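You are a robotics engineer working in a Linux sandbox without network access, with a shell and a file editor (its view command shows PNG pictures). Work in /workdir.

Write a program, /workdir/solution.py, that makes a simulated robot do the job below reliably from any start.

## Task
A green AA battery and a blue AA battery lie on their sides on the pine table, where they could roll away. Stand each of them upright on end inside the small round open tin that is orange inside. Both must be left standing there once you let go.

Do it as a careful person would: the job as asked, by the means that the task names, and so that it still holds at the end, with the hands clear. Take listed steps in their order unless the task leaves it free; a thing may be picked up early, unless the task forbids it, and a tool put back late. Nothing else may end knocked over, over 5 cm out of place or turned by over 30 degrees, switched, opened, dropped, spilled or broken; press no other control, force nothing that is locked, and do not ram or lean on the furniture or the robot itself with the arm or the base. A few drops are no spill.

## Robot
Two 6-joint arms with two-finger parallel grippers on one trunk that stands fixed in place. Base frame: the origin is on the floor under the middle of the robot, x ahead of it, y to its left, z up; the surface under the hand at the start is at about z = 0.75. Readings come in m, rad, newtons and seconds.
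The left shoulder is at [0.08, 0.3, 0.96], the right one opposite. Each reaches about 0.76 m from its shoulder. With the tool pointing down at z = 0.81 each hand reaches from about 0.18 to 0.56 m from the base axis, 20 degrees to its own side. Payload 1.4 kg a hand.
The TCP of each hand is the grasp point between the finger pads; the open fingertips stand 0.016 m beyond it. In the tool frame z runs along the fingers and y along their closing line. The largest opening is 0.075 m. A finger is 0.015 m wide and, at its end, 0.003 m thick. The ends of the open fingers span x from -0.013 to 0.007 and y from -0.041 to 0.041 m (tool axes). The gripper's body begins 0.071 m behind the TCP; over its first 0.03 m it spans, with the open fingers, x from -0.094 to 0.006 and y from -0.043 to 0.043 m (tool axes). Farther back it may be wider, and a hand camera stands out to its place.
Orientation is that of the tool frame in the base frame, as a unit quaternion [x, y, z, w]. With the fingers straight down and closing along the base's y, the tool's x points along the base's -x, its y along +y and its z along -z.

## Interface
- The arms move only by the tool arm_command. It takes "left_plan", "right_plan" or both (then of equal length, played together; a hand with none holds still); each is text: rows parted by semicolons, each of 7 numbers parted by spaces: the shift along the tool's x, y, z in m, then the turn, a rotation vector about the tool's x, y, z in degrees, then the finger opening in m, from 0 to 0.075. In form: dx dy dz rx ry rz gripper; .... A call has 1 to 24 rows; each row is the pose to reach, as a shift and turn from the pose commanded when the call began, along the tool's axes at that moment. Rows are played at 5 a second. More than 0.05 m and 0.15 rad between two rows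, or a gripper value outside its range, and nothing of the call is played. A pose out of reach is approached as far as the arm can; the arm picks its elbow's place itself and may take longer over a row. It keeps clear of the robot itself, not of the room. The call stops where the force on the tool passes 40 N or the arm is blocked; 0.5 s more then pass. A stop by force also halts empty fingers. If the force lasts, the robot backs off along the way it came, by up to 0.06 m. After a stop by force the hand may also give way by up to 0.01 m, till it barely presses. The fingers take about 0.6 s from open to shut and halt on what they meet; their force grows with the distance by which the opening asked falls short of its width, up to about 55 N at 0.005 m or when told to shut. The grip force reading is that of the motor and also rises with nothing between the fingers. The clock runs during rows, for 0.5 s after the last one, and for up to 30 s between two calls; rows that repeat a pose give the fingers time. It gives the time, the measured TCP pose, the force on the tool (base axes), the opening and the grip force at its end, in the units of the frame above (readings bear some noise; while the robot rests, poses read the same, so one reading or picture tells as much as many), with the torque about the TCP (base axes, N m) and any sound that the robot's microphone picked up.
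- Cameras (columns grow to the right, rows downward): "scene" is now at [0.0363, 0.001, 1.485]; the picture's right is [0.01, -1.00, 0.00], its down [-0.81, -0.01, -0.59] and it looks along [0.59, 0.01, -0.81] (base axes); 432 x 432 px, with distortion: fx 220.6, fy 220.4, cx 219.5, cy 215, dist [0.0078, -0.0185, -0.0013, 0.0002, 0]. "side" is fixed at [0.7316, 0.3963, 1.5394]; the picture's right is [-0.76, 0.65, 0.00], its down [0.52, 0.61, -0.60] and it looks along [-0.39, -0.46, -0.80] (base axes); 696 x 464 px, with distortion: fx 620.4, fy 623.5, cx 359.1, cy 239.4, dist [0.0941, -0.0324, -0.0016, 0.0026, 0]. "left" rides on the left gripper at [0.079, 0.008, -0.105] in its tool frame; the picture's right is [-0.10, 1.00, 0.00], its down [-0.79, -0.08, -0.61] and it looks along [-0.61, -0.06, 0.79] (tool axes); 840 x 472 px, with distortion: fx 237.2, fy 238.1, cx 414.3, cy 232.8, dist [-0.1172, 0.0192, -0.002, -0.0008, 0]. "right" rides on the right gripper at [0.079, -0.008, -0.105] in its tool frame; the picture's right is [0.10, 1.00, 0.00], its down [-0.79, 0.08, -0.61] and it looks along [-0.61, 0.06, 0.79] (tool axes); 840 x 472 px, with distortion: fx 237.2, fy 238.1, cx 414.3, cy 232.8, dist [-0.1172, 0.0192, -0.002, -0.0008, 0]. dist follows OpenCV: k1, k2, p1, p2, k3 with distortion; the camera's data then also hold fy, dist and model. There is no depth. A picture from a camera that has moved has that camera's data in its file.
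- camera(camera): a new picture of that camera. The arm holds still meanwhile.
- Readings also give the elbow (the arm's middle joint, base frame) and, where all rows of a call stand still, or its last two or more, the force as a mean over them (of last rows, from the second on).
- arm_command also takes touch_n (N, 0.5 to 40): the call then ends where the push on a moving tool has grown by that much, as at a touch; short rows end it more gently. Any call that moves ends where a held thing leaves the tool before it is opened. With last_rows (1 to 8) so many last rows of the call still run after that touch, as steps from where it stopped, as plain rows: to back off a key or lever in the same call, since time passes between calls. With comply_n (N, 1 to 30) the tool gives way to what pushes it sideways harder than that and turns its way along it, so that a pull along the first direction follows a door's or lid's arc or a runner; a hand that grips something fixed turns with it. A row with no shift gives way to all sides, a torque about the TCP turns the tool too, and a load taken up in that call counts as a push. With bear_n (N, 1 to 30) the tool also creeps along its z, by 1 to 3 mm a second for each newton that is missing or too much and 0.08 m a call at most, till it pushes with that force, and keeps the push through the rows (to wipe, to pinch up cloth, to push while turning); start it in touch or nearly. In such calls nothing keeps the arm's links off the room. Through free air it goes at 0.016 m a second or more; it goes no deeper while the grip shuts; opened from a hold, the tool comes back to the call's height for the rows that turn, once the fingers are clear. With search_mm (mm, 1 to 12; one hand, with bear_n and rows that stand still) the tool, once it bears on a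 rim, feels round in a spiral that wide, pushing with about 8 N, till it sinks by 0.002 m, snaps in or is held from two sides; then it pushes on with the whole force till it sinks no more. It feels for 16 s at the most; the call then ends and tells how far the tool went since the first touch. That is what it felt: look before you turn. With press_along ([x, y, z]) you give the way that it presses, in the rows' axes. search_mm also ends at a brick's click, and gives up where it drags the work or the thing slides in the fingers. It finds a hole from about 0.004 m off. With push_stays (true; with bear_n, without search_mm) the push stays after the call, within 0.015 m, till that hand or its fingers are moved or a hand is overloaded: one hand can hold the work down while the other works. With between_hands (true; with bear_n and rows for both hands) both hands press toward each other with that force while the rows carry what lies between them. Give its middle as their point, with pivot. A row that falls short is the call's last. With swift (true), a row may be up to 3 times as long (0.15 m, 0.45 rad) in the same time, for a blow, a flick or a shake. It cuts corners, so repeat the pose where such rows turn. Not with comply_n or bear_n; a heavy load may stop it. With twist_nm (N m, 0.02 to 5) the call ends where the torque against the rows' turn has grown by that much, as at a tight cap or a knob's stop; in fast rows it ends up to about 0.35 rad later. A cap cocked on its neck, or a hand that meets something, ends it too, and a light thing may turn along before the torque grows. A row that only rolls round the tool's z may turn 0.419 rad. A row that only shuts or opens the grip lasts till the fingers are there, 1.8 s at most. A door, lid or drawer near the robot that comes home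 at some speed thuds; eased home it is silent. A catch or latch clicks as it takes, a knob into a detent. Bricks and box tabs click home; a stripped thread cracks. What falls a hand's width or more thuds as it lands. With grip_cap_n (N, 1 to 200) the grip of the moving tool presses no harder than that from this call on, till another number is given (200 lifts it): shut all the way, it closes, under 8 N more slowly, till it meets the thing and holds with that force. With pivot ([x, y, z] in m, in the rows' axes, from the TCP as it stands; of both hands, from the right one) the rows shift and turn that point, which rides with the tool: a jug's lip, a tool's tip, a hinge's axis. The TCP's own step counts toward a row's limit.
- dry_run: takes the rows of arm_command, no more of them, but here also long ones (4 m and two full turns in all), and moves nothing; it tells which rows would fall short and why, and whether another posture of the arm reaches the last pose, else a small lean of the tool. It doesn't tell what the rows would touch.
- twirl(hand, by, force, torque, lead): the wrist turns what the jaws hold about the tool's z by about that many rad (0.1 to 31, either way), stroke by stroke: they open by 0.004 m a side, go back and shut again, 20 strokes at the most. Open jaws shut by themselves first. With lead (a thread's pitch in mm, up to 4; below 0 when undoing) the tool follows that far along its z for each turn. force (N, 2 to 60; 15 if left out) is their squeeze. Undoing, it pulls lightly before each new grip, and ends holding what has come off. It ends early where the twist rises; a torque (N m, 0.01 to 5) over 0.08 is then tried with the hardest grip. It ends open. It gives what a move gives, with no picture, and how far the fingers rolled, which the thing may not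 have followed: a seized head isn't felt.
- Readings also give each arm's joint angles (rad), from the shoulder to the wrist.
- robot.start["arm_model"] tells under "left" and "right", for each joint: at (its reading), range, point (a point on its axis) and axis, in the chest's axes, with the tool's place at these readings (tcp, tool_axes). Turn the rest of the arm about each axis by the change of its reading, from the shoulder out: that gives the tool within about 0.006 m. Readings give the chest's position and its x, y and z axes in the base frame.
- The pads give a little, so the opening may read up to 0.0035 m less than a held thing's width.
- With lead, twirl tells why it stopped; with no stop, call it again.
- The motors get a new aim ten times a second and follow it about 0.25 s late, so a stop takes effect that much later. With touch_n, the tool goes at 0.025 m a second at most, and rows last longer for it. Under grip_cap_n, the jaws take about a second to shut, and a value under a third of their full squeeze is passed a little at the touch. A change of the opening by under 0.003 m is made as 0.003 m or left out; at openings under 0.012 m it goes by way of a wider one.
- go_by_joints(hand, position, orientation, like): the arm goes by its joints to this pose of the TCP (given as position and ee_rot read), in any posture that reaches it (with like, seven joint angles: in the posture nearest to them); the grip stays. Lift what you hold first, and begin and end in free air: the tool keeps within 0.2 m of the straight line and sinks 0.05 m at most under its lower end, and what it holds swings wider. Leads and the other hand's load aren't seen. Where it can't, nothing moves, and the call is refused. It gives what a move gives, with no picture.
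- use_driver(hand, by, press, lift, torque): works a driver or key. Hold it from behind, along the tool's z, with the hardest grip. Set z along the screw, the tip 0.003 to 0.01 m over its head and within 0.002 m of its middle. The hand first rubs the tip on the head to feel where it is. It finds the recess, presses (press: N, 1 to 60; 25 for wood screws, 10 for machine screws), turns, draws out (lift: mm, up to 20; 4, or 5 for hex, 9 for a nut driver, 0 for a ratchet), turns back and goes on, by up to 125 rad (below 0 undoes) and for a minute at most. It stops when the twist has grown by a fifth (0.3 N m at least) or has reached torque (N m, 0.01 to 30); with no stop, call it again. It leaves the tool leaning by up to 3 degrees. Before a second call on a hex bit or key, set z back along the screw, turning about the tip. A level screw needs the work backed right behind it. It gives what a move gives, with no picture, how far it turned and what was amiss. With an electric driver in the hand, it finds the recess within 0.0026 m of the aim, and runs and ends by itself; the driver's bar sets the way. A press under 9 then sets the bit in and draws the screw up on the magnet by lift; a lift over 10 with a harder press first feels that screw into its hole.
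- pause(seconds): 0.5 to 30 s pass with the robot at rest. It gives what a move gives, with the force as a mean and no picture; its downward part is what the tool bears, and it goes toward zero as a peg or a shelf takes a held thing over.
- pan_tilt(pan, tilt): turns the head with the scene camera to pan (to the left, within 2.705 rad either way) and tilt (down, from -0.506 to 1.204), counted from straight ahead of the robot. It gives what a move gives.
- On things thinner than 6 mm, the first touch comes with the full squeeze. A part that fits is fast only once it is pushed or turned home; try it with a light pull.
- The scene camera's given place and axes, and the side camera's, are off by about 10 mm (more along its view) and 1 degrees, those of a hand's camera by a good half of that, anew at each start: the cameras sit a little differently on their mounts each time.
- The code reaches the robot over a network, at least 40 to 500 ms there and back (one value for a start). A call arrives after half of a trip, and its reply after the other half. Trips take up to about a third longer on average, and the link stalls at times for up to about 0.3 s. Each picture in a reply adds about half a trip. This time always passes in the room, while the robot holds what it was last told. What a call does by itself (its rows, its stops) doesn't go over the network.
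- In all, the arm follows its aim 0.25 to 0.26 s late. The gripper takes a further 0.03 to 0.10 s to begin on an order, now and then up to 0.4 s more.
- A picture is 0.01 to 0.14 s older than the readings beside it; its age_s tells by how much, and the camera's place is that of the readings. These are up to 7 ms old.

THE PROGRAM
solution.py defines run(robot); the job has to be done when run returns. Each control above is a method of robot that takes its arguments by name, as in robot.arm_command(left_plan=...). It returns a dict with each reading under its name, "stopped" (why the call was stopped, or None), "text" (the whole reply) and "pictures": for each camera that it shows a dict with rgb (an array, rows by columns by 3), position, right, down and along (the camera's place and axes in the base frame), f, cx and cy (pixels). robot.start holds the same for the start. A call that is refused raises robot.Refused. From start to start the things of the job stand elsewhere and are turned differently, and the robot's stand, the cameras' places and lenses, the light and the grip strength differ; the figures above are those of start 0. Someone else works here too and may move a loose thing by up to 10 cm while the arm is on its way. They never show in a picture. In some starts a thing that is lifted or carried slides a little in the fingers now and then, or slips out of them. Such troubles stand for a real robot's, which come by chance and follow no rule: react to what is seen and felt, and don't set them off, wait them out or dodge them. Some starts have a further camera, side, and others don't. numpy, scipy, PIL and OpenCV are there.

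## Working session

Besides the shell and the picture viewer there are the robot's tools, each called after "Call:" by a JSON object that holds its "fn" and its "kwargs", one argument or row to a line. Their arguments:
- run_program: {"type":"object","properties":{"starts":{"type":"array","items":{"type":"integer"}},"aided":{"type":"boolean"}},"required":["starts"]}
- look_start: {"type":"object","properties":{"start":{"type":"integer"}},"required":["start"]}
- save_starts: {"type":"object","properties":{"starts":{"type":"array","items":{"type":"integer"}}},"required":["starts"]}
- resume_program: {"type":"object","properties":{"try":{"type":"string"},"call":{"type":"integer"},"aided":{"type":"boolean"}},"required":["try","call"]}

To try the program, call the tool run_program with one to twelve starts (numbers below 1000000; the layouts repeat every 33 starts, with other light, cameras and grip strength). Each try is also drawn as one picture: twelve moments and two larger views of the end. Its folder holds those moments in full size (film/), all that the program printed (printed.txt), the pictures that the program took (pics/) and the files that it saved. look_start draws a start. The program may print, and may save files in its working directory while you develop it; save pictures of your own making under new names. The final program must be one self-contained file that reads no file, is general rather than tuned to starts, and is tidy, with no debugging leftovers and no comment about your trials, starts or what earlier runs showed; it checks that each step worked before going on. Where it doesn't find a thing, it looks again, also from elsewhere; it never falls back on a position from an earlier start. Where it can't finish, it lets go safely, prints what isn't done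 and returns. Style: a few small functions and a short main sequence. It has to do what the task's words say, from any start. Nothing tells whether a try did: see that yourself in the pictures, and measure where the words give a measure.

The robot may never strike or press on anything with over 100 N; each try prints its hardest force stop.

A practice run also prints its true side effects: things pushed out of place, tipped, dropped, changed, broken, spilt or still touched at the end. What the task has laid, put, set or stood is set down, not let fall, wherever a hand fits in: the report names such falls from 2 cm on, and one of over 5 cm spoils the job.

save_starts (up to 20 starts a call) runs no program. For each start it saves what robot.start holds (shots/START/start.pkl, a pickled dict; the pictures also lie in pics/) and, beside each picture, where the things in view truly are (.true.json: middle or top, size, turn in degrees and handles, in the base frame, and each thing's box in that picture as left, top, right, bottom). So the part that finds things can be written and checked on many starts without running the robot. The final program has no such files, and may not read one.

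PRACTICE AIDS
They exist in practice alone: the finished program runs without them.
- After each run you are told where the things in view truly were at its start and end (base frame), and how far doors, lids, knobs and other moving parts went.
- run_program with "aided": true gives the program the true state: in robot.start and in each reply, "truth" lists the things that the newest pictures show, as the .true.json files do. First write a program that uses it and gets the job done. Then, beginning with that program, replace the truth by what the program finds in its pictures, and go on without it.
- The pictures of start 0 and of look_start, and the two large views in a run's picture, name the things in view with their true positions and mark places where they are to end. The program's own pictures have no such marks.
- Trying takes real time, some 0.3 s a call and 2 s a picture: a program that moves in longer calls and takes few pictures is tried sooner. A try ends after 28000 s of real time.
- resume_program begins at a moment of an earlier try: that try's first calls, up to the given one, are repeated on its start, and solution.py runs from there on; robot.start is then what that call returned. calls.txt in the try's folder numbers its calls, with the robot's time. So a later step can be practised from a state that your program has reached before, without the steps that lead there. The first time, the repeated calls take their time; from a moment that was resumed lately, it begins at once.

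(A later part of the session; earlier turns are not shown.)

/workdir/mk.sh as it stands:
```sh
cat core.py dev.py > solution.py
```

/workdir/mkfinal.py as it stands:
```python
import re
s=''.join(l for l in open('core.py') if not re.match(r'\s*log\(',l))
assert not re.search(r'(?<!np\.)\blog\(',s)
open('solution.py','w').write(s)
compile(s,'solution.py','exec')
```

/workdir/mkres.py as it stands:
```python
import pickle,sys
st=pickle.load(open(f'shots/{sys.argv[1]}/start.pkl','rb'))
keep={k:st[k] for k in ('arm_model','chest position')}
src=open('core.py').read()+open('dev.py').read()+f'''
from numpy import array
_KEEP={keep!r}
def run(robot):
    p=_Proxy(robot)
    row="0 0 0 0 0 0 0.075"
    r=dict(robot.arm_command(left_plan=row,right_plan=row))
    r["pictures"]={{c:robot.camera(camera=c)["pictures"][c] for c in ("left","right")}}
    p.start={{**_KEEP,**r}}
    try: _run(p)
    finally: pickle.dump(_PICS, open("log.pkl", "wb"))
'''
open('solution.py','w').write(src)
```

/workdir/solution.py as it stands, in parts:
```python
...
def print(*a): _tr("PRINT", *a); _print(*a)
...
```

```bash
cd /workdir && sed -n 460,900p core.py
```

```text
            self.aim = position, axes
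            self.take(reply)

    def move(self, position, axes, opening=None, stride=0.02, wait=0):
        """Command a straight move."""
        self.opening = self.opening if opening is None else opening
        shift = (position - self.aim[0]) @ self.aim[1]
        twist = Rotation.from_matrix(self.aim[1].T @ axes).as_rotvec(degrees=True)
        count = min(int(max(np.linalg.norm(shift) / stride, np.linalg.norm(twist) / 5)) + 1, 24 - wait)
        parts = np.minimum(np.arange(1, count + wait + 1) / count, 1)
        rows = [" ".join(f"{v:.5f}" for v in (*part * shift, *part * twist, self.opening)) for part in parts]
        reply = self.robot.arm_command(**{self.name + "_plan": ";".join(rows)})
        self.aim = position, axes
        self.take(reply)

    def shift(self, by, **how):
        self.move(self.aim[0] + by, self.aim[1], **how)

    def trim(self, position, axes, **how):
        """Move so that the reading comes to this pose, allowing for how the soft joints trail."""
        for _ in range(2):
            self.move(self.aim[0] + position - self.position, axes @ self.axes.T @ self.aim[1], **how)
            if self.position[2] < position[2] + 0.012:
                break

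    def set_fingers(self, opening, wait=0):
        self.move(*self.aim, opening=opening, wait=wait)

    def sink(self, goal, below, patience):
        """Go down on `goal` in small steps, till so many of them fail or the hand is this far below it."""
        heights = [self.position[2]] * patience
        while (rest := heights[-1] - goal[2] + below) > 0:
            free = heights[-2] - heights[-1] > 0.002
            self.shift(0.5 * free * (goal - self.position) * [1, 1, 0] - min(0.004, rest + 0.001) * UP)
            heights.append(self.position[2])
            under_way = heights[0] - heights[-1] > 0.003 or len(heights) > patience + 5
            if under_way and heights[-1 - patience] - heights[-1] < 0.0025:
                return

    def back_off(self):
        """Rise clear of the table and the tins."""
        if self.position[2] < 0.93:
            above = self.solve(self.position + 0.055 * UP, self.aim[1], margin=0.02, loose=True)
            self.move(*self.forward(above)[:2], stride=0.012)

    def tips(self):
        return self.position + self.axes @ TIPS

    def holds(self):
        return self.opening == 0 and self.width > 0.008

    def calibrate(self, view):
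        """Tell from the open fingers' edges how the camera sits on its mount; keep the best fit."""
        finger = np.vstack([strokes(FINGER_INSIDE, 14), strokes(FINGER_OUTSIDE, 9)]) + [0, self.width / 2, 0]
        both = np.vstack([finger, (finger * [1, -1, 1])[:, ::-1]])
        x, good = fit_outline(view, np.log(view.rgb[..., 0] + 15),
                              lambda x: self.position + (both + x) @ self.axes.T, np.full(3, 0.005), 21, [np.zeros(3)])
        log("mount", x, good.mean(), draw=(view, self.position + (both + x) @ self.axes.T, good))
        if good.mean() > self.mount_support:
            self.mount, self.mount_support = -x, good.mean()

    def look(self):
        """A picture from the hand, once that has stopped swaying."""
        self.take(self.robot.pause(seconds=0.5))
        view = View(self.robot.camera(camera=self.name), self.name)
        if self.mount_support < 0.85 and self.opening >= OPEN:
            self.calibrate(view)
        view.eye = view.eye + self.axes @ self.mount
        return view

    def clearance(self, scene, joints):
        """How far the hand and its load are from other things at these joint angles."""
        position, axes, _ = self.forward(joints)
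        load = min(scene.clearance(position[None])[0], position[2] - TABLE + 0.015) - 0.035
        return min(scene.hand_clearance(position, axes, self.width), load)

    def raised(self, joints, scene=None, room=np.inf):
        """The lowest posture straight above these joint angles that has this much room; at most the highest."""
        position, axes, _ = self.forward(joints)
        for height in np.arange(position[2] + 0.02, 1.0, 0.02):
            if scene and self.clearance(scene, joints) > room:
                break
            joints = self.solve(np.r_[position[:2], height], axes, loose=True)
        return joints

    def travel(self, scene, goal):
        """Go to the joint angles `goal`, as low as the things on the table allow."""
        line = np.linspace(self.joints, goal, int(np.abs(goal - self.joints).max() / 0.8) + 2)
        for room in (0.028, 0.05, 0.08, 0.12, np.inf):
            stops = [self.raised(joints, scene, room) for joints in line]
            if all(self.clearance(scene, q) > 0.022 for a, b in zip(stops, stops[1:]) for q in np.linspace(a, b, 9)):
                break
        log("travel", self.name, room)
        for before, stop in zip([line[0]] + stops, stops + [goal]):
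            if np.abs(stop - before).max() > 0.01:
                self.go(stop)

    def park(self):
        """Fold the arm away to its own side, out of the head's view and of the other arm's way."""
        outward = heading(np.sign(self.base[1]) * np.radians(70))
        goal = self.solve(self.base + 0.22 * outward + 0.99 * UP, tool_axes(outward, 0), loose=True)
        if np.abs(goal - self.joints).max() > 0.15:
            self.back_off()
            self.go(self.raised(self.joints))
            self.go(goal)


# ---------------------------------------------------------------- planning

def grip_pose(battery, grip):
    """The tool's pose with the fingertips at either side of the battery; on the table if it lies."""
    between = battery.centre + grip.along * battery.axis
    if battery.stands():
        axes = tool_axes(heading(bearing(battery.centre - grip.arm.base) + np.radians(grip.roll)), 90 - grip.lean)
        return between - axes @ TIPS, axes
    ahead = heading(bearing(battery.axis) + np.radians(grip.yaw))
    roll = turn(np.radians(grip.roll) * ahead)
    axes = roll @ tool_axes(ahead, -grip.lean)
    position = between - axes @ TIPS
    gap = sole(position, axes, grip.opening()) - (battery.centre[2] - RADIUS)
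    return position - gap / roll[2, 2] * roll[:, 2], axes


def can_grip(scene, battery, grip, margin=0.1, room=ROOM):
    position, axes = grip_pose(scene.outside_big_tin(battery), grip)
    return scene.hand_clearance(position, axes, grip.opening(), room) > 0 and grip.arm.reaches(position, axes, margin)


def standing_axes(scene, grip, slot):
    """The tool's axes that hold the battery upright over its slot; None if the arm can't reach it."""
    for swing in (0, 15, -15, 30, -30):
        upright = Battery(slot + (TIN_FLOOR + LENGTH / 2) * UP, UP)
        position, axes = grip_pose(upright, grip._replace(roll=swing))
        camera = position + axes @ CAMERA_BALL[:3]
        if scene.clearance(camera[None])[0] > CAMERA_BALL[3] + 0.008 and grip.arm.reaches(position, axes):
            return axes
    return None


def upending_grips(scene, arms, battery, slot, **reserve):
    """Grips from which the battery can be stood in the tin."""
    for slant, arm in itertools.product(() if battery.stands() else ((25, 0), (20, 0), (25, 8), (25, -8)), arms):
        grip = Grip(arm, *slant)
        if can_grip(scene, battery, grip, **reserve) and standing_axes(scene, grip, slot) is not None:
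            yield grip


def moving_grips(scene, arms, battery):
    """Grips by which the battery might be laid anew, the roomiest and plainest first."""
    def cost(grip):
        squeeze = max(-scene.hand_clearance(*grip_pose(battery, grip), grip.opening(), ROOM), 0)
        return abs(grip.lean - 15) + grip.roll ** 2 / 4 + 3e3 * abs(grip.along) + 2e3 * grip.opening() + 1e4 * squeeze

    if battery.stands():
        yaw, along = (0, 0.006) if battery.axis[2] > 0 else (180, -0.006)
        return [Grip(arm, 38, roll, yaw, along) for roll in (0, 20, -20, 40, -40, 60, -60) for arm in arms]
    leans = (30, 15, 0, -15, -28, -38)
    return sorted((Grip(*choice) for choice in itertools.chain(
        itertools.product(arms, leans, (0, 10, -10, 20, -20, 30, -30), (0, 180), (0, 0.013, -0.013)),
        itertools.product(arms, leans, [0], (90, -90), [0]))), key=cost)


def plans(scene, arms, battery, slot):
    """Ways to go on, the best first: a grip, and how to lay the battery anew (None if it can go straight in)."""
    arms = sorted(arms, key=lambda arm: np.linalg.norm(battery.centre - arm.base))
    for grip in upending_grips(scene, arms, battery, slot):
        yield grip, None
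    places = []
    for arm, spot, angle in itertools.product(arms, scene.spots, (-105, -85, -60, -30, 0, 30, 60, 85, 105)):
        if 0.24 < np.linalg.norm((spot - arm.base)[:2]) < 0.32 + 0.002 * abs(angle):
            places.append((arm, Battery(spot, heading(bearing(spot - arm.base) + np.radians(angle)))))
    places.sort(key=lambda p: np.linalg.norm(p[1].centre - battery.centre) - 0.02 * p[1].axis @ battery.axis)
    for room, grip in itertools.product((0, -0.005, -0.01), moving_grips(scene, arms, battery)):
        if can_grip(scene, battery, grip, room=room):
            for next_arm, place in places[:300]:
                if (can_grip(scene, place, grip._replace(roll=0), room=0.03)
                        and any(upending_grips(scene, [next_arm], place, slot, margin=0.18, room=0.03))):
                    yield grip, place
                    break


# ---------------------------------------------------------------- steps

def follow(arm, colour, battery, rise, drift):
    """Look at the battery again; it must be within `drift` of where it was. One seen end on stays as it was."""
    view = arm.look()
    seen = find_near(view, colour, battery, rise)
    log("seen", seen, unit(view.eye - battery.centre) @ battery.axis)
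    if seen.score > SURE and np.linalg.norm(seen.centre - battery.centre) < drift:
        return seen
    if drift < FAR and abs(unit(view.eye - battery.centre) @ battery.axis) > 0.8:
        return battery
    raise Setback(f"the {colour} battery is not where it was")


def close_in(scene, colour, planned, grip):
    """Bring the open fingers round the battery, by sight.

    Returns None once they are there, or how the battery lies if the grip does not suit that."""
    arm, battery = grip.arm, planned
    position, axes = grip_pose(battery, grip)
    slope = UP + 0.2 * unit((battery.centre - scene.lid) * [1, 1, 0])
    arm.set_fingers(grip.opening())
    arm.travel(scene, arm.raised(arm.solve(position + 0.065 * slope, axes, loose=True), scene, 0.015))
    for height, drift in ((0.045, FAR), (0.025, NEAR), (0.012, NEAR)):
        battery = follow(arm, colour, battery, 0.005, drift)
        position, axes = grip_pose(battery, grip)
        if battery.axis @ planned.axis < 0.9:
            return battery._replace(centre=planned.centre)
        if not can_grip(scene, battery.at_height(planned.centre[2]), grip, margin=0.05, room=-0.02):
            return battery.at_height(planned.centre[2])
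        arm.trim(position + height * slope, axes)
    for tolerance in (0.004, 0.006, np.inf):
        arm.sink(position, 0.002 if battery.stands() else 0.025, patience=3)
        if not battery.stands():
            battery = battery.at_height(sole(arm.position, arm.axes, arm.width) + RADIUS)
        battery = follow(arm, colour, battery, 0.002, NEAR)
        position, axes = grip_pose(battery, grip)
        if battery.axis @ planned.axis < 0.9:
            return battery._replace(centre=planned.centre)
        if np.linalg.norm((position - arm.position)[:2]) < tolerance:
            return None
        arm.move(np.r_[position[:2], arm.position[2] + 0.016], arm.aim[1])


def lift(grip, colour):
    """Shut the fingers on the battery and raise it."""
    arm = grip.arm
    arm.set_fingers(0.0)
    if abs(arm.width + 0.001 - (LENGTH if grip.opening() == WIDE else 2 * RADIUS)) > 0.004:
        arm.set_fingers(grip.opening())
        raise Setback(f"the fingers missed the {colour} battery")
    arm.move(arm.position + 0.045 * UP, arm.aim[1])
    if not arm.holds():
        raise Setback(f"the {colour} battery slipped out")


def let_go(arm):
    held = arm.width
    arm.set_fingers(min(held + 0.007, WIDE), wait=2)
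    arm.set_fingers(min(held + 0.018, WIDE))


def lay(scene, grip, place):
    """Put the held battery down on the table."""
    arm = grip.arm
    position, axes = grip_pose(place, grip._replace(roll=0))
    arm.travel(scene, arm.solve(position + 0.045 * UP, axes, loose=True))
    arm.move(position + 0.025 * UP, axes)
    arm.trim(position + 0.014 * UP, axes)
    arm.sink(position, 0.025, patience=2)
    let_go(arm)
    arm.back_off()


def face_tin(scene, grip, slot):
    """Bring the hand before the tin, pitched so as to hold a battery upright."""
    axes = standing_axes(scene, grip, slot)
    ahead = unit(axes[:, 2] * [1, 1, 0])
    grip.arm.travel(scene, grip.arm.solve(slot + 0.11 * UP - 0.07 * ahead, axes, loose=True))


def line_up(scene, colour, grip, slot):
    """Bring the held battery upright over its slot, by sight.

    Returns the tool's position that will set it on the tin's floor, and where the tin is."""
    arm, tin = grip.arm, scene.tin
    back = 0.7 * UP - unit(arm.axes[:, 2] * [1, 1, 0])
    for _ in range(9):
        view = arm.look()
        battery, fit = find_held(view, colour, grip), fit_tin(view, tin, tin + scene.lid - scene.tin)
        if not arm.holds() or battery.score < 0.2:
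            raise Setback(f"the {colour} battery is not seen in the fingers")
        if fit is None:
            arm.shift(0.012 * back)
            continue
        floor, up = fit
        tin, tilt = floor - TIN_FLOOR * up, np.cross(battery.axis, up)
        axes, foot = turn(tilt) @ arm.axes, turn(tilt) @ (battery.centre - LENGTH / 2 * battery.axis - arm.position)
        position = floor + turn(np.cross(UP, up)) @ (slot - scene.tin) - foot
        height, off = (arm.position - position) @ up, np.linalg.norm(np.cross(arm.position - position, up))
        log("over", np.degrees(tilt), height, position + height * up - arm.position, battery.score, foot @ axes)
        if not arm.reaches(position, axes, margin=0.0):
            raise Setback(f"the tin is out of reach as the {colour} battery is held")
        if off < 0.005 and np.linalg.norm(tilt) < np.radians(4) and height < HOVER + 0.02:
            arm.trim(position + 0.012 * up, axes, stride=0.006)
            return position, tin
        arm.trim(position + HOVER * up + min(off / 4, 0.015) * back, axes)
    raise Setback(f"the {colour} battery could not be lined up with the tin")


def stand(scene, colour, grip, slot):
    """Carry the held battery to its slot, set it down upright and draw back. Returns where the tin is."""
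    arm = grip.arm
    face_tin(scene, grip, slot)
    position, tin = line_up(scene, colour, grip, slot)
    arm.sink(position + 0.0015 * UP, 0.0, patience=2)
    log("set", position - arm.position, look=arm)
    if arm.position[2] > position[2] + 0.008:
        raise Setback(f"the {colour} battery did not come down on the tin's floor")
    let_go(arm)
    ahead = unit(arm.axes[:, 2] * [1, 1, 0])
    arm.move(arm.position + 0.03 * UP - 0.006 * ahead, arm.aim[1], stride=0.008)
    arm.shift(0.02 * UP - 0.06 * ahead)
    return tin


def seen_standing(scene, arm, tin):
    """The colours of the batteries that the hand's camera sees standing in the tin."""
    view = arm.look()
    floor, up = fit_tin(view, tin, tin + scene.lid - scene.tin) or (tin + TIN_FLOOR * UP, UP)
    guess, seen = Battery(floor + LENGTH / 2 * up, up), set()
    for colour in COLOURS:
        tint, white = view.shades(colour)
        battery = fit_battery(view, (tint, white), guess, np.diag([0.012, 0.012, 0.002]))
        over_rim = sample(tint, view.pixels(battery.centre + np.linspace(0.002 * up, 0.013 * up, 9))).mean()
        log("upright", colour, battery.score, over_rim, battery.centre - guess.centre)
        if battery.score > 0.5 and over_rim > 0.25 and np.linalg.norm(battery.centre - guess.centre) < TIN_RADIUS:
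            seen.add(colour)
    return seen


def transfer(scene, arms, colour, battery, slot, spent):
    """Bring one battery from the table into the tin, passing over `spent` plans at first.

    Returns the colours then seen standing."""
    for skip in (spent, 0, 0, 0, 0):
        ways = list(itertools.islice(plans(scene, arms, battery, slot), skip + 1))
        if not ways:
            raise Setback(f"the {colour} battery is out of reach")
        grip, place = ways[-1]
        log("plan", grip.arm.name, grip[1:], place)
        for arm in arms:
            if arm is not grip.arm:
                arm.park()
        elsewhere = close_in(scene, colour, battery, grip)
        if elsewhere:
            grip.arm.back_off()
            battery = elsewhere
            continue
        try:
            lift(grip, colour)
            if not place:
                return seen_standing(scene, grip.arm, stand(scene, colour, grip, slot))
            lay(scene, grip, place)
            battery = place
        finally:
            if grip.arm.holds():
                grip.arm.back_off()
                lay(scene, grip, battery)
    raise Setback(f"the {colour} battery does not stay put")


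def look_round(scene, arms, colour):
    """Look into the tin and over the table with each hand's camera.

    Returns the colours seen standing in the tin, and the best sight of the battery elsewhere."""
    standing, sights = set(), []
    for arm in arms:
        arm.set_fingers(WIDE)
        grip = Grip(arm, 30)
        if standing_axes(scene, grip, scene.tin) is not None:
            face_tin(scene, grip, scene.tin)
            standing |= seen_standing(scene, arm, scene.tin)
        if colour in standing:
            break
        ahead = heading(bearing(scene.tin - arm.base) / 2)
        for reach in (0.2, 0.36):
            arm.travel(scene, arm.solve(arm.base + reach * ahead + 0.97 * UP, tool_axes(ahead, 0), loose=True))
            battery = scene.find_battery(arm.look().balance(), colour)
            if battery and battery.score > 0.9:
                sights.append(battery._replace(score=battery.score - 2 * np.linalg.norm(battery.centre - arm.position)))
        arm.park()
    return standing, max(sights, key=lambda battery: battery.score, default=None)


def attempt(robot, arms, colour, standing, count):
    """One go at a battery, from a fresh look at the scene. Returns the colours then seen standing."""
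    for arm in arms:
        arm.park()
    scene = Scene(robot, tilt=(1.0, 0.9, 1.1)[count % 3])
    battery = scene.find_battery(scene.view, colour, upright=(-0.25, 0.0, -0.25, 0.2)[count % 4])
    if battery is None or scene.beyond_rim(battery) < 0.03:
        seen, sight = look_round(scene, arms, colour)
        standing, battery = standing | seen, battery or sight
    if colour in standing:
        return standing
    if battery is None:
        raise Setback(f"the {colour} battery is not in view")
    slot = scene.tin + (-SLOT if standing else SLOT) * unit(scene.tin * [1, 1, 0])
    return transfer(scene, arms, colour, battery, slot, spent=count // 2)


def clear_away(robot, arm):
    """Set down whatever the hand still holds, and park the arm."""
    try:
        if arm.holds():
            arm.sink(arm.position, arm.position[2] - TABLE, patience=2)
            let_go(arm)
        arm.park()
    except (Setback, robot.Refused) as why:
        print(f"The {arm.name} arm could not be parked: {why}")


def run(robot):
    arms = [Arm(robot, "left"), Arm(robot, "right")]
    standing, tries = set(), dict.fromkeys(COLOURS, 0)
    while waiting := [colour for colour in COLOURS if colour not in standing and tries[colour] < TRIES]:
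        colour = waiting[0]
        try:
            standing = attempt(robot, arms, colour, standing, tries[colour])
        except (Setback, robot.Refused) as why:
            print(f"Setback: {why}")
        tries[colour] += 1
        for arm in arms:
            clear_away(robot, arm)
    for colour in COLOURS:
        print(f"The {colour} battery stands in the tin." if colour in standing else
              f"Not done: the {colour} battery is not seen standing in the tin.")
```

```bash
cd /workdir && export OMP_NUM_THREADS=1 && python3 mkres.py 26 && sed -n 55,80p runs/030_start158/calls.txt | cut -c1-150; cat dev.py
```

```text
55 55.9 s arm_command
56 56.7 s arm_command
57 57.5 s arm_command
58 58.3 s arm_command
59 59.5 s pause
60 59.6 s camera
61 60.9 s arm_command
62 62.1 s arm_command
63 63.2 s go_by_joints
64 64.2 s go_by_joints
65 65.5 s go_by_joints
66 66.4 s go_by_joints
67 67.8 s go_by_joints
68 69.2 s go_by_joints
69 70.4 s pan_tilt
70 70.5 s camera
71 72.3 s arm_command
72 73.6 s go_by_joints
73 74.8 s go_by_joints
74 76.0 s go_by_joints
75 76.8 s go_by_joints
76 77.9 s pause
77 78.0 s camera
78 79.7 s go_by_joints
79 80.8 s go_by_joints
80 81.8 s go_by_joints


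# ======== development wrapper
import pickle, time
np.set_printoptions(precision=4, suppress=True, linewidth=200)
_N = [0]; _PICS = []
_F = open("trace.txt", "w"); _print = print
def _tr(*a): _print(*a, file=_F); _F.flush()
def print(*a): _tr("PRINT", *a); _print(*a)
def log(tag, *a, draw=None, image=None, look=None):
    _tr(tag, *[np.round(x, 4) if isinstance(x, float) else x for x in a])
    if look is not None: look.look()
    if draw is not None:
        view, S, good = draw; uv = np.clip(view.pixels(S).mean(1), -2000, 2000)
        x0, y0 = np.maximum(uv.min(0) - 25, 0).astype(int); x1, y1 = (uv.max(0) + 25).astype(int)
        crop = view.rgb[y0:y1, x0:x1, ::-1]
        if crop.size:
            im = cv2.resize((255 * (crop / 255) ** .7).astype(np.uint8), None, fx=2, fy=2, interpolation=cv2.INTER_CUBIC)
            for p, g in zip(uv, good): cv2.circle(im, tuple(((p - [x0, y0] + .5) * 2).astype(int).tolist()), 1, (255, 255, 0) if g else (255, 0, 255), -1)
            cv2.imwrite(f"d{_N[0]:03d}_{tag}.png", im)
    if image is not None: cv2.imwrite(f"d{_N[0]:03d}_{tag}.png", (image * 255).astype(np.uint8)[::-1, ::-1])
class _Proxy:
    def __init__(s, robot): s._r = robot; s.start = robot.start; s.Refused = robot.Refused
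    def __getattr__(s, name):
        def call(**kw):
            _N[0] += 1; r = getattr(s._r, name)(**kw)
            if name == "camera":
                T = [t for t in r.get("truth", [])]
                _PICS.append((_N[0], kw["camera"], r["pictures"][kw["camera"]], T, dict(_STATE)))
                _tr(f"  #{_N[0]} pic {kw['camera']}", *[f"[{t['centre']} y{t['yaw']} t{t['tilt']}]" for t in T if "batt" in t["name"]])
            return r
        return call
_STATE = {}
_take = Arm.take
def _take2(s, reply):
    try: _take(s, reply)
    finally:
        _STATE[s.name] = (s.position, s.axes, s.width, s.mount)
        if hasattr(s, "aim"):
            _tr(f"  #{_N[0]} {s.name[0]} t{reply['t']} {s.position} lag {np.round((s.position - s.aim[0]) * 1e3, 1)} {np.round(Rotation.from_matrix(s.axes @ s.aim[1].T).as_rotvec(degrees=True), 1)} F{reply[s.name + '_wrist_force']} w{s.width}", reply["stopped"] or "",
                  *[l for l in reply["text"].split("\n") if "sound" in l or "short" in l or "heard" in l or "reach" in l])
Arm.take = _take2
_run = run
def run(robot):
    try: _run(_Proxy(robot))
    finally: pickle.dump(_PICS, open("log.pkl", "wb"))
```

Call:
{"fn": "resume_program", "kwargs": {
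  "try": "030_start158",
  "call": 68,
  "aided": true
}}

```text
start 158: the program ran to its end; ended at 298 s after 238 calls; force stops 0; side effects: none; picture: runs/032_start158/film.png
truly, at the start (base frame, m): rechargeable aa battery middle [0.339, 0.149, 0.757], turned 8.0 degrees; round pick tin middle [0.57, -0.045, 0.84], turned 0.0 degrees; rechargeable aa battery middle [0.621, -0.188, 0.757], turned 25.0 degrees; lid middle [0.59, -0.045, 0.82], turned 0.0 degrees; tin of toffees middle [0.59, -0.045, 0.788], turned 0.0 degrees; eraser middle [0.7, 0.175, 0.756], turned 0.0 degrees; pick tin lid middle [0.75, -0.225, 0.753], turned 0.0 degrees
truly, at the end (base frame, m): rechargeable aa battery middle [0.604, -0.052, 0.858], turned -170.0 degrees; round pick tin middle [0.581, -0.046, 0.84], turned 2.0 degrees; rechargeable aa battery middle [0.563, -0.047, 0.858], turned -131.0 degrees
The green battery stands in the tin.
The blue battery stands in the tin.
```

```bash
cd /workdir && grep -v '^  #' runs/032_start158/trace.txt | cut -c1-190 | head -90
```

```text
mount [-0.0023  0.0039  0.0078] 0.3438
mount [ 0.0105  0.003  -0.0019] 0.0625
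scene [ 0.565 -0.04   0.829] [ 0.56   -0.0463  0.829 ] [ 1.     -0.0057  0.    ] 0.8023 386
battery green Battery(centre=array([ 0.5156, -0.0226,  0.8361]), axis=array([-0.002, -1.   ,  0.   ]), trust=np.float32(0.07063717), score=np.float32(1.0056446))
travel left 0.028
mount [-0.0069  0.0011  0.0145] 1.0
tin [ 0.0262 -0.013   0.0243 -0.0018 -0.1038  0.0052 -0.0021] 0.6429 0.77
upright green 0.41415548 -0.24913189 [-0.0255  0.0053 -0.0027]
upright blue 0.5262414 -0.3875875 [-0.0233  0.0194 -0.0042]
travel left 0.028
travel left 0.028
battery green Battery(centre=array([0.3669, 0.2458, 0.7571]), axis=array([ 0.3298, -0.9441,  0.    ]), trust=np.float32(0.083982766), score=np.float32(0.38815665))
battery green Battery(centre=array([0.3567, 0.2612, 0.7571]), axis=array([-0.2419, -0.9703,  0.    ]), trust=np.float32(0.010191381), score=np.float32(0.32029843))
travel right 0.028
mount [-0.0102  0.0024  0.0047] 1.0
tin [ 0.0182 -0.0086 -0.0275 -0.0091  0.0888  0.005  -0.0031] 0.7857 0.7
upright green 0.3433094 -0.21876946 [-0.0117 -0.0087 -0.001 ]
upright blue 0.5135857 -0.369157 [-0.0197 -0.0104 -0.0018]
travel right 0.028
travel right 0.028
plan right (-15, -20, 180, -0.013) Battery(centre=array([0.39  , 0.03  , 0.7571]), axis=array([-0.1619, -0.9868,  0.    ]), trust=0.0, score=0.0)
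travel right 0.028
seen Battery(centre=array([ 0.5319, -0.0451,  0.8308]), axis=array([-0.0148, -0.9999,  0.    ]), trust=np.float32(0.049531758), score=np.float32(1.8251039)) 0.4587
plan right (-28, 0, 90, 0) Battery(centre=array([ 0.42  , -0.12  ,  0.7571]), axis=array([ 0.2005, -0.9797,  0.    ]), trust=0.0, score=0.0)
travel right 0.028
seen Battery(centre=array([ 0.5285, -0.0319,  0.8294]), axis=array([0.0213, 0.9998, 0.    ]), trust=np.float32(0.44447035), score=np.float32(1.8488522)) 0.0556
plan right (-28, 0, -90, 0) Battery(centre=array([0.42  , 0.03  , 0.7571]), axis=array([0.3729, 0.9279, 0.    ]), trust=0.0, score=0.0)
travel right 0.028
seen Battery(centre=array([ 0.5287, -0.0312,  0.8293]), axis=array([0.0048, 1.    , 0.    ]), trust=np.float32(0.98821515), score=np.float32(1.8885365)) -0.0531
seen Battery(centre=array([ 0.5319, -0.0276,  0.8301]), axis=array([-0.0074,  1.    ,  0.    ]), trust=np.float32(1.5324075), score=np.float32(1.8129559)) -0.0668
seen Battery(centre=array([ 0.5355, -0.0261,  0.8291]), axis=array([0.0025, 1.    , 0.    ]), trust=np.float32(2.033896), score=np.float32(1.7219248)) -0.0584
seen Battery(centre=array([ 0.5384, -0.0266,  0.8287]), axis=array([0.0137, 0.9999, 0.    ]), trust=np.float32(2.819671), score=np.float32(1.7515535)) -0.056
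travel right 0.05
plan left (25, 0, 0, 0.008) None
travel left 0.028
seen Battery(centre=array([0.4146, 0.0366, 0.7596]), axis=array([0.4227, 0.9062, 0.    ]), trust=np.float32(0.35780025), score=np.float32(1.5215374)) -0.0485
seen Battery(centre=array([0.4123, 0.0369, 0.7609]), axis=array([0.4392, 0.8984, 0.    ]), trust=np.float32(0.7838844), score=np.float32(1.5155432)) -0.0632
seen Battery(centre=array([0.4105, 0.0375, 0.76  ]), axis=array([0.4348, 0.9005, 0.    ]), trust=np.float32(1.074031), score=np.float32(1.383772)) -0.0608
seen Battery(centre=array([0.4076, 0.0362, 0.7562]), axis=array([0.4393, 0.8983, 0.    ]), trust=np.float32(1.2460786), score=np.float32(1.2337714)) -0.0639
travel left 0.05
swing -8.5395
tin [ 0.0276 -0.011   0.0239  0.0012 -0.1033  0.0026 -0.0033] 0.8036 0.79
over [ 3.6519 -1.5704  0.3766] 0.0513 [ 0.0634 -0.042   0.0065] 1.056505 [ 0.0307 -0.0004  0.0348]
swing -9.1121
tin [-0.0029  0.0006 -0.0041  0.0027 -0.0998  0.0037 -0.0044] 0.625 0.75
over [0.283  0.5859 0.0299] 0.0416 [ 0.0104 -0.0093  0.001 ] 0.97987634 [ 0.0303 -0.0003  0.0343]
swing -8.6656
tin [-0.0007 -0.0007 -0.0008  0.0021 -0.0986  0.0035 -0.0041] 0.7321 0.75
over [-0.2993 -0.1396 -0.0299] 0.0324 [ 0.0027 -0.0039  0.0003] 0.94938207 [ 0.0307 -0.0002  0.0341]
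set [-0.0003  0.0016 -0.0014]
tin [ 0.0026 -0.0009  0.0051 -0.0007 -0.1029  0.0026 -0.0037] 0.7857 0.78
upright green 1.2196499 0.7 [ 0.0253 -0.0085  0.0031]
upright blue 0.42564383 -0.38272455 [-0.0208  0.01   -0.0028]
scene [ 0.565 -0.04   0.829] [ 0.561 -0.043  0.829] [ 1.     -0.0059  0.    ] 0.8023 388
battery blue Battery(centre=array([ 0.5989, -0.1837,  0.7571]), axis=array([0.8973, 0.4415, 0.    ]), trust=np.float32(0.07282472), score=np.float32(1.0298891))
plan right (-38, 0, 0, 0) Battery(centre=array([ 0.48  , -0.24  ,  0.7571]), axis=array([ 0.6173, -0.7867,  0.    ]), trust=0.0, score=0.0)
travel right 0.028
seen Battery(centre=array([ 0.6094, -0.193 ,  0.7465]), axis=array([0.9177, 0.3973, 0.    ]), trust=np.float32(0.30415124), score=np.float32(1.0533686)) -0.7942
seen Battery(centre=array([ 0.628 , -0.1854,  0.7378]), axis=array([0.9233, 0.384 , 0.    ]), trust=np.float32(0.51978534), score=np.float32(1.0511814)) -0.858
seen Battery(centre=array([ 0.6352, -0.181 ,  0.7356]), axis=array([0.91  , 0.4146, 0.    ]), trust=np.float32(0.61949414), score=np.float32(0.9036728)) -0.8962
seen Battery(centre=array([ 0.6107, -0.1983,  0.7435]), axis=array([0.8506, 0.5258, 0.    ]), trust=np.float32(0.31706697), score=np.float32(0.4410037)) -0.9573
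travel right 0.028
plan right (20, 0, 0, 0.008) None
travel right 0.028
seen Battery(centre=array([ 0.487 , -0.245 ,  0.7645]), axis=array([ 0.5983, -0.8013,  0.    ]), trust=np.float32(0.30239284), score=np.float32(1.6253935)) -0.118
seen Battery(centre=array([ 0.491 , -0.2462,  0.7654]), axis=array([ 0.5793, -0.8151,  0.    ]), trust=np.float32(0.48565018), score=np.float32(1.4886518)) -0.1515
seen Battery(centre=array([ 0.4929, -0.2457,  0.7667]), axis=array([ 0.5872, -0.8095,  0.    ]), trust=np.float32(0.810776), score=np.float32(1.6513492)) -0.1674
seen Battery(centre=array([ 0.497 , -0.2445,  0.7635]), axis=array([ 0.602 , -0.7985,  0.    ]), trust=np.float32(1.3142451), score=np.float32(1.80999)) -0.2084
travel right 0.028
swing -2.4079
tin [ 0.0216 -0.0077 -0.031  -0.0075  0.0918  0.0036 -0.0015] 0.6964 0.8
over [-1.4161  5.842   0.0865] 0.0912 [ 0.0838  0.0197 -0.0079] 0.9577296 [0.0313 0.0001 0.0268]
swing -2.294
tin [ 0.0058  0.0017  0.0074 -0.0018  0.0911  0.0023 -0.0026] 0.8929 0.75
over [ 1.0892  0.1816 -0.0998] 0.0285 [ 0.0214  0.0088 -0.002 ] 1.1279807 [0.0314 0.0006 0.0256]
swing -2.865
tin [-0.0016 -0.0002  0.0014 -0.0023  0.0933  0.0033 -0.0022] 0.8393 0.75
over [-0.1151  0.7494  0.0091] 0.0333 [ 0.0046  0.0017 -0.0004] 1.0299507 [0.0316 0.0003 0.0258]
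set [-0.0029 -0.0008 -0.0023]
tin [ 0.0007 -0.0005 -0.0053 -0.0013  0.0918  0.0017 -0.0029] 0.7321 0.77
upright green 0.87608993 0.7 [ 0.0154 -0.0089  0.0003]
upright blue 0.78670853 0.6955874 [0.0029 0.0125 0.001 ]
PRINT The green battery stands in the tin.
PRINT The blue battery stands in the tin.
```

View /workdir/runs/032_start158/film.png

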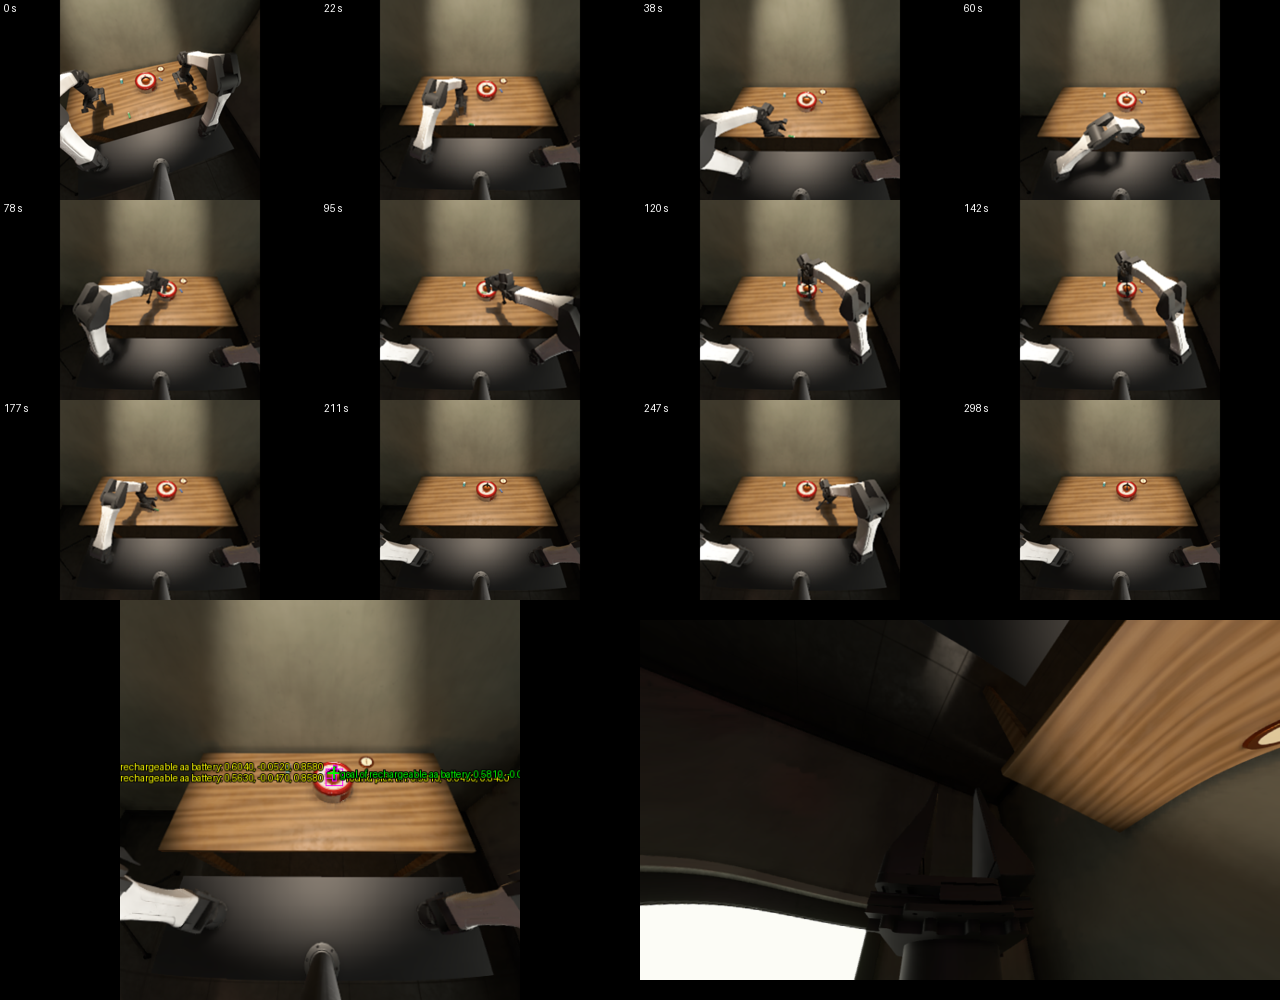

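```bash
cd /workdir && cp core.py core_032.py && sh mk.sh
```

```text
(no output)
```

Call:
{"fn": "run_program", "kwargs": {
  "starts": [162,163,164,165,166,167,168,169,170,171,172,173],
  "aided": true
}}

```text
start 162: the program ran to its end; ended at 152 s after 153 calls; force stops 0; side effects: none; picture: runs/033_start162/film.png
truly, at the start (base frame, m): rechargeable aa battery middle [0.395, 0.284, 0.757], turned 97.0 degrees; round pick tin middle [0.52, -0.017, 0.84], turned 0.0 degrees; rechargeable aa battery middle [0.392, -0.243, 0.757], turned 176.0 degrees; eraser middle [0.65, 0.203, 0.756], turned 0.0 degrees; lid middle [0.54, -0.017, 0.82], turned 0.0 degrees; tin of toffees middle [0.54, -0.017, 0.788], turned 0.0 degrees; pick tin lid middle [0.7, -0.197, 0.753], turned 0.0 degrees
truly, at the end (base frame, m): rechargeable aa battery middle [0.539, -0.021, 0.858], turned 134.0 degrees; round pick tin middle [0.52, -0.017, 0.84], turned 0.0 degrees; rechargeable aa battery middle [0.51, -0.012, 0.858], turned -137.0 degrees
The green battery stands in the tin.
The blue battery stands in the tin.

start 163: the program ran to its end; ended at 150 s after 155 calls; force stops 0; side effects: none; picture: runs/033_start163/film.png
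truly, at the start (base frame, m): rechargeable aa battery middle [0.471, 0.284, 0.757], turned 21.0 degrees; round pick tin middle [0.528, 0.03, 0.84], turned 0.0 degrees; rechargeable aa battery middle [0.447, -0.306, 0.757], turned -95.0 degrees; eraser middle [0.658, 0.25, 0.756], turned 0.0 degrees; lid middle [0.548, 0.03, 0.82], turned 0.0 degrees; tin of toffees middle [0.548, 0.03, 0.788], turned 0.0 degrees; pick tin lid middle [0.708, -0.15, 0.753], turned 0.0 degrees
truly, at the end (base frame, m): rechargeable aa battery middle [0.542, 0.032, 0.858], turned 126.0 degrees; round pick tin middle [0.528, 0.03, 0.84], turned 0.0 degrees; rechargeable aa battery middle [0.518, 0.036, 0.858], turned -173.0 degrees
The green battery stands in the tin.
The blue battery stands in the tin.

start 164: the program ran to its end; ended at 224 s after 219 calls; force stops 0; side effects: none; picture: runs/033_start164/film.png
truly, at the start (base frame, m): rechargeable aa battery middle [0.472, -0.038, 0.757], turned 4.0 degrees; round pick tin middle [0.52, -0.232, 0.84], turned 0.0 degrees; rechargeable aa battery middle [0.465, -0.391, 0.757], turned 77.0 degrees; lid middle [0.54, -0.232, 0.82], turned 0.0 degrees; tin of toffees middle [0.54, -0.232, 0.788], turned 0.0 degrees; pick tin lid middle [0.7, -0.412, 0.753], turned 0.0 degrees; eraser middle [0.65, -0.012, 0.756], turned 0.0 degrees
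truly, at the end (base frame, m): rechargeable aa battery middle [0.536, -0.242, 0.858], turned 127.0 degrees; round pick tin middle [0.52, -0.232, 0.84], turned 0.0 degrees; rechargeable aa battery middle [0.51, -0.224, 0.858], turned 112.0 degrees
The green battery stands in the tin.
The blue battery stands in the tin.

start 165: the program ran to its end; ended at 185 s after 155 calls; force stops 0; side effects: none; picture: runs/033_start165/film.png
truly, at the start (base frame, m): rechargeable aa battery middle [0.468, 0.178, 0.757], turned 43.0 degrees; round pick tin middle [0.624, 0.03, 0.84], turned 0.0 degrees; rechargeable aa battery middle [0.578, -0.149, 0.757], turned 85.0 degrees; lid middle [0.644, 0.03, 0.82], turned 0.0 degrees; tin of toffees middle [0.644, 0.03, 0.788], turned 0.0 degrees; eraser middle [0.754, 0.25, 0.756], turned 0.0 degrees
truly, at the end (base frame, m): rechargeable aa battery middle [0.642, 0.029, 0.858], turned 141.0 degrees; round pick tin middle [0.624, 0.03, 0.84], turned 0.0 degrees; rechargeable aa battery middle [0.61, 0.034, 0.858], turned 106.0 degrees
The green battery stands in the tin.
The blue battery stands in the tin.

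start 166: the program ran to its end; ended at 152 s after 131 calls; force stops 0; side effects: none; picture: runs/033_start166/film.png
truly, at the start (base frame, m): rechargeable aa battery middle [0.456, 0.312, 0.757], turned -45.0 degrees; round pick tin middle [0.52, 0.073, 0.84], turned 0.0 degrees; rechargeable aa battery middle [0.515, -0.135, 0.757], turned -97.0 degrees; lid middle [0.54, 0.073, 0.82], turned 0.0 degrees; eraser middle [0.65, 0.293, 0.756], turned 0.0 degrees; tin of toffees middle [0.54, 0.073, 0.788], turned 0.0 degrees; pick tin lid middle [0.7, -0.107, 0.753], turned 0.0 degrees
truly, at the end (base frame, m): rechargeable aa battery middle [0.535, 0.077, 0.858], turned 134.0 degrees; round pick tin middle [0.52, 0.073, 0.84], turned 0.0 degrees; rechargeable aa battery middle [0.507, 0.076, 0.858], turned -143.0 degrees
The green battery stands in the tin.
The blue battery stands in the tin.

start 167: the program ran to its end; ended at 146 s after 132 calls; force stops 0; side effects: none; picture: runs/033_start167/film.png
truly, at the start (base frame, m): rechargeable aa battery middle [0.359, 0.169, 0.757], turned -112.0 degrees; round pick tin middle [0.52, -0.099, 0.84], turned 0.0 degrees; rechargeable aa battery middle [0.309, -0.358, 0.757], turned -29.0 degrees; lid middle [0.54, -0.099, 0.82], turned 0.0 degrees; tin of toffees middle [0.54, -0.099, 0.788], turned 0.0 degrees; pick tin lid middle [0.7, -0.279, 0.753], turned 0.0 degrees; eraser middle [0.65, 0.121, 0.756], turned 0.0 degrees
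truly, at the end (base frame, m): rechargeable aa battery middle [0.539, -0.106, 0.858], turned 18.0 degrees; round pick tin middle [0.52, -0.099, 0.84], turned 0.0 degrees; rechargeable aa battery middle [0.506, -0.094, 0.858], turned -148.0 degrees
Setback: the green battery is not where it was
The green battery stands in the tin.
The blue battery stands in the tin.

start 168: the program ran to its end; ended at 207 s after 189 calls; force stops 0; side effects: none; picture: runs/033_start168/film.png
truly, at the start (base frame, m): rechargeable aa battery middle [0.455, 0.209, 0.757], turned 3.0 degrees; round pick tin middle [0.541, -0.02, 0.84], turned 0.0 degrees; rechargeable aa battery middle [0.537, -0.246, 0.757], turned -153.0 degrees; eraser middle [0.671, 0.2, 0.756], turned 0.0 degrees; lid middle [0.561, -0.02, 0.82], turned 0.0 degrees; tin of toffees middle [0.561, -0.02, 0.788], turned 0.0 degrees; pick tin lid middle [0.721, -0.2, 0.753], turned 0.0 degrees
truly, at the end (base frame, m): rechargeable aa battery middle [0.556, -0.02, 0.858], turned 134.0 degrees; round pick tin middle [0.541, -0.02, 0.84], turned 0.0 degrees; rechargeable aa battery middle [0.529, -0.016, 0.858], turned -111.0 degrees
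The green battery stands in the tin.
The blue battery stands in the tin.

start 169: the program ran to its end; ended at 119 s after 129 calls; force stops 0; side effects: none; picture: runs/033_start169/film.png
truly, at the start (base frame, m): rechargeable aa battery middle [0.389, -0.06, 0.757], turned 131.0 degrees; round pick tin middle [0.47, -0.213, 0.84], turned 0.0 degrees; rechargeable aa battery middle [0.274, -0.319, 0.757], turned 91.0 degrees; lid middle [0.49, -0.213, 0.82], turned 0.0 degrees; tin of toffees middle [0.49, -0.213, 0.788], turned 0.0 degrees; pick tin lid middle [0.65, -0.393, 0.753], turned 0.0 degrees; eraser middle [0.6, 0.007, 0.756], turned 0.0 degrees
truly, at the end (base frame, m): rechargeable aa battery middle [0.489, -0.219, 0.858], turned -166.0 degrees; round pick tin middle [0.47, -0.213, 0.84], turned 0.0 degrees; rechargeable aa battery middle [0.462, -0.207, 0.858], turned 158.0 degrees
The green battery stands in the tin.
The blue battery stands in the tin.

start 170: the program ran to its end; ended at 110 s after 116 calls; force stops 0; side effects: none; picture: runs/033_start170/film.png
truly, at the start (base frame, m): rechargeable aa battery middle [0.406, 0.129, 0.757], turned 79.0 degrees; round pick tin middle [0.52, -0.15, 0.84], turned 0.0 degrees; rechargeable aa battery middle [0.366, -0.446, 0.757], turned 88.0 degrees; lid middle [0.54, -0.15, 0.82], turned 0.0 degrees; tin of toffees middle [0.54, -0.15, 0.788], turned 0.0 degrees; pick tin lid middle [0.7, -0.33, 0.753], turned 0.0 degrees; eraser middle [0.65, 0.07, 0.756], turned 0.0 degrees
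truly, at the end (base frame, m): rechargeable aa battery middle [0.539, -0.158, 0.858], turned 110.0 degrees; round pick tin middle [0.52, -0.15, 0.84], turned 0.0 degrees; rechargeable aa battery middle [0.505, -0.146, 0.858], turned -158.0 degrees
The green battery stands in the tin.
The blue battery stands in the tin.

start 171: the program ran to its end; ended at 156 s after 165 calls; force stops 0; side effects: none; picture: runs/033_start171/film.png
truly, at the start (base frame, m): rechargeable aa battery middle [0.381, -0.001, 0.757], turned 49.0 degrees; round pick tin middle [0.52, -0.155, 0.84], turned 0.0 degrees; rechargeable aa battery middle [0.555, -0.299, 0.757], turned -129.0 degrees; lid middle [0.54, -0.155, 0.82], turned 0.0 degrees; tin of toffees middle [0.54, -0.155, 0.788], turned 0.0 degrees; pick tin lid middle [0.7, -0.335, 0.753], turned 0.0 degrees; eraser middle [0.65, 0.065, 0.756], turned 0.0 degrees
truly, at the end (base frame, m): rechargeable aa battery middle [0.538, -0.16, 0.858], turned 129.0 degrees; round pick tin middle [0.52, -0.155, 0.84], turned 0.0 degrees; rechargeable aa battery middle [0.508, -0.149, 0.858], turned -170.0 degrees
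The green battery stands in the tin.
The blue battery stands in the tin.

start 172: the program ran to its end; ended at 166 s after 165 calls; force stops 0; side effects: none; picture: runs/033_start172/film.png
truly, at the start (base frame, m): rechargeable aa battery middle [0.547, 0.336, 0.757], turned 88.0 degrees; round pick tin middle [0.57, 0.122, 0.84], turned 0.0 degrees; rechargeable aa battery middle [0.407, -0.186, 0.757], turned 27.0 degrees; pick tin lid middle [0.75, -0.058, 0.753], turned 0.0 degrees
truly, at the end (base frame, m): rechargeable aa battery middle [0.585, 0.122, 0.858], turned 3.0 degrees; round pick tin middle [0.57, 0.122, 0.84], turned 0.0 degrees; rechargeable aa battery middle [0.558, 0.122, 0.858], turned -145.0 degrees
Setback: the green battery is not where it was
The green battery stands in the tin.
The blue battery stands in the tin.

start 173: the program ran to its end; ended at 258 s after 230 calls; force stops 0; side effects: none; picture: runs/033_start173/film.png
truly, at the start (base frame, m): rechargeable aa battery middle [0.574, 0.313, 0.757], turned -156.0 degrees; round pick tin middle [0.52, 0.126, 0.84], turned 0.0 degrees; rechargeable aa battery middle [0.473, -0.067, 0.757], turned -158.0 degrees; pick tin lid middle [0.7, -0.054, 0.753], turned 0.0 degrees
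truly, at the end (base frame, m): rechargeable aa battery middle [0.539, 0.129, 0.858], turned 143.0 degrees; round pick tin middle [0.52, 0.126, 0.84], turned 0.0 degrees; rechargeable aa battery middle [0.509, 0.121, 0.858], turned -48.0 degrees
Setback: the blue battery is not where it was
The green battery stands in the tin.
The blue battery stands in the tin.
```

```bash
cd /workdir && python3 mkfinal.py && wc -l solution.py && awk 'length>120{print FILENAME": "FNR}' solution.py; grep -n -i -E "truth|open\(|pickle|print\(|start [0-9]|trial|debug|TODO" solution.py; python3 -m pyflakes solution.py 2>&1 | head; python3 - <<'E'
import ast,re
src=open('/workdir/solution.py').read()
t=ast.parse(src)
names=[n.name for n in ast.walk(t) if isinstance(n,(ast.FunctionDef,ast.ClassDef))]
consts=[x.id for n in t.body if isinstance(n,ast.Assign) for tg in n.targets for x in ast.walk(tg) if isinstance(x,ast.Name)]
for n in names+consts:
    if len(re.findall(r'\b'+n+r'\b',src))<2: print('unused',n)
for f in ast.walk(t):
    if isinstance(f,ast.FunctionDef):
        st={x.id for x in ast.walk(f) if isinstance(x,ast.Name) and isinstance(x.ctx,ast.Store)}|{a.arg for a in f.args.args}
        ld={x.id for x in ast.walk(f) if isinstance(x,ast.Name) and isinstance(x.ctx,ast.Load)}
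        u=st-ld-{'_'}
        if u: print(f.name,u)
print(sorted(((f.end_lineno-f.lineno+1,f.name) for f in ast.walk(t) if isinstance(f,ast.FunctionDef)),reverse=True)[:10])
E
```

```text
867 solution.py
850:        print(f"The {arm.name} arm could not be parked: {why}")
861:            print(f"Setback: {why}")
866:        print(f"The {colour} battery stands in the tin." if colour in standing else
python3.13: No module named pyflakes
unused run
[(38, 'fit_outline'), (28, 'transfer'), (28, 'close_in'), (26, 'line_up'), (21, 'look_round'), (20, 'fit_tin'), (17, 'plans'), (17, 'find_tins'), (17, 'find_battery'), (17, '__init__')]
```

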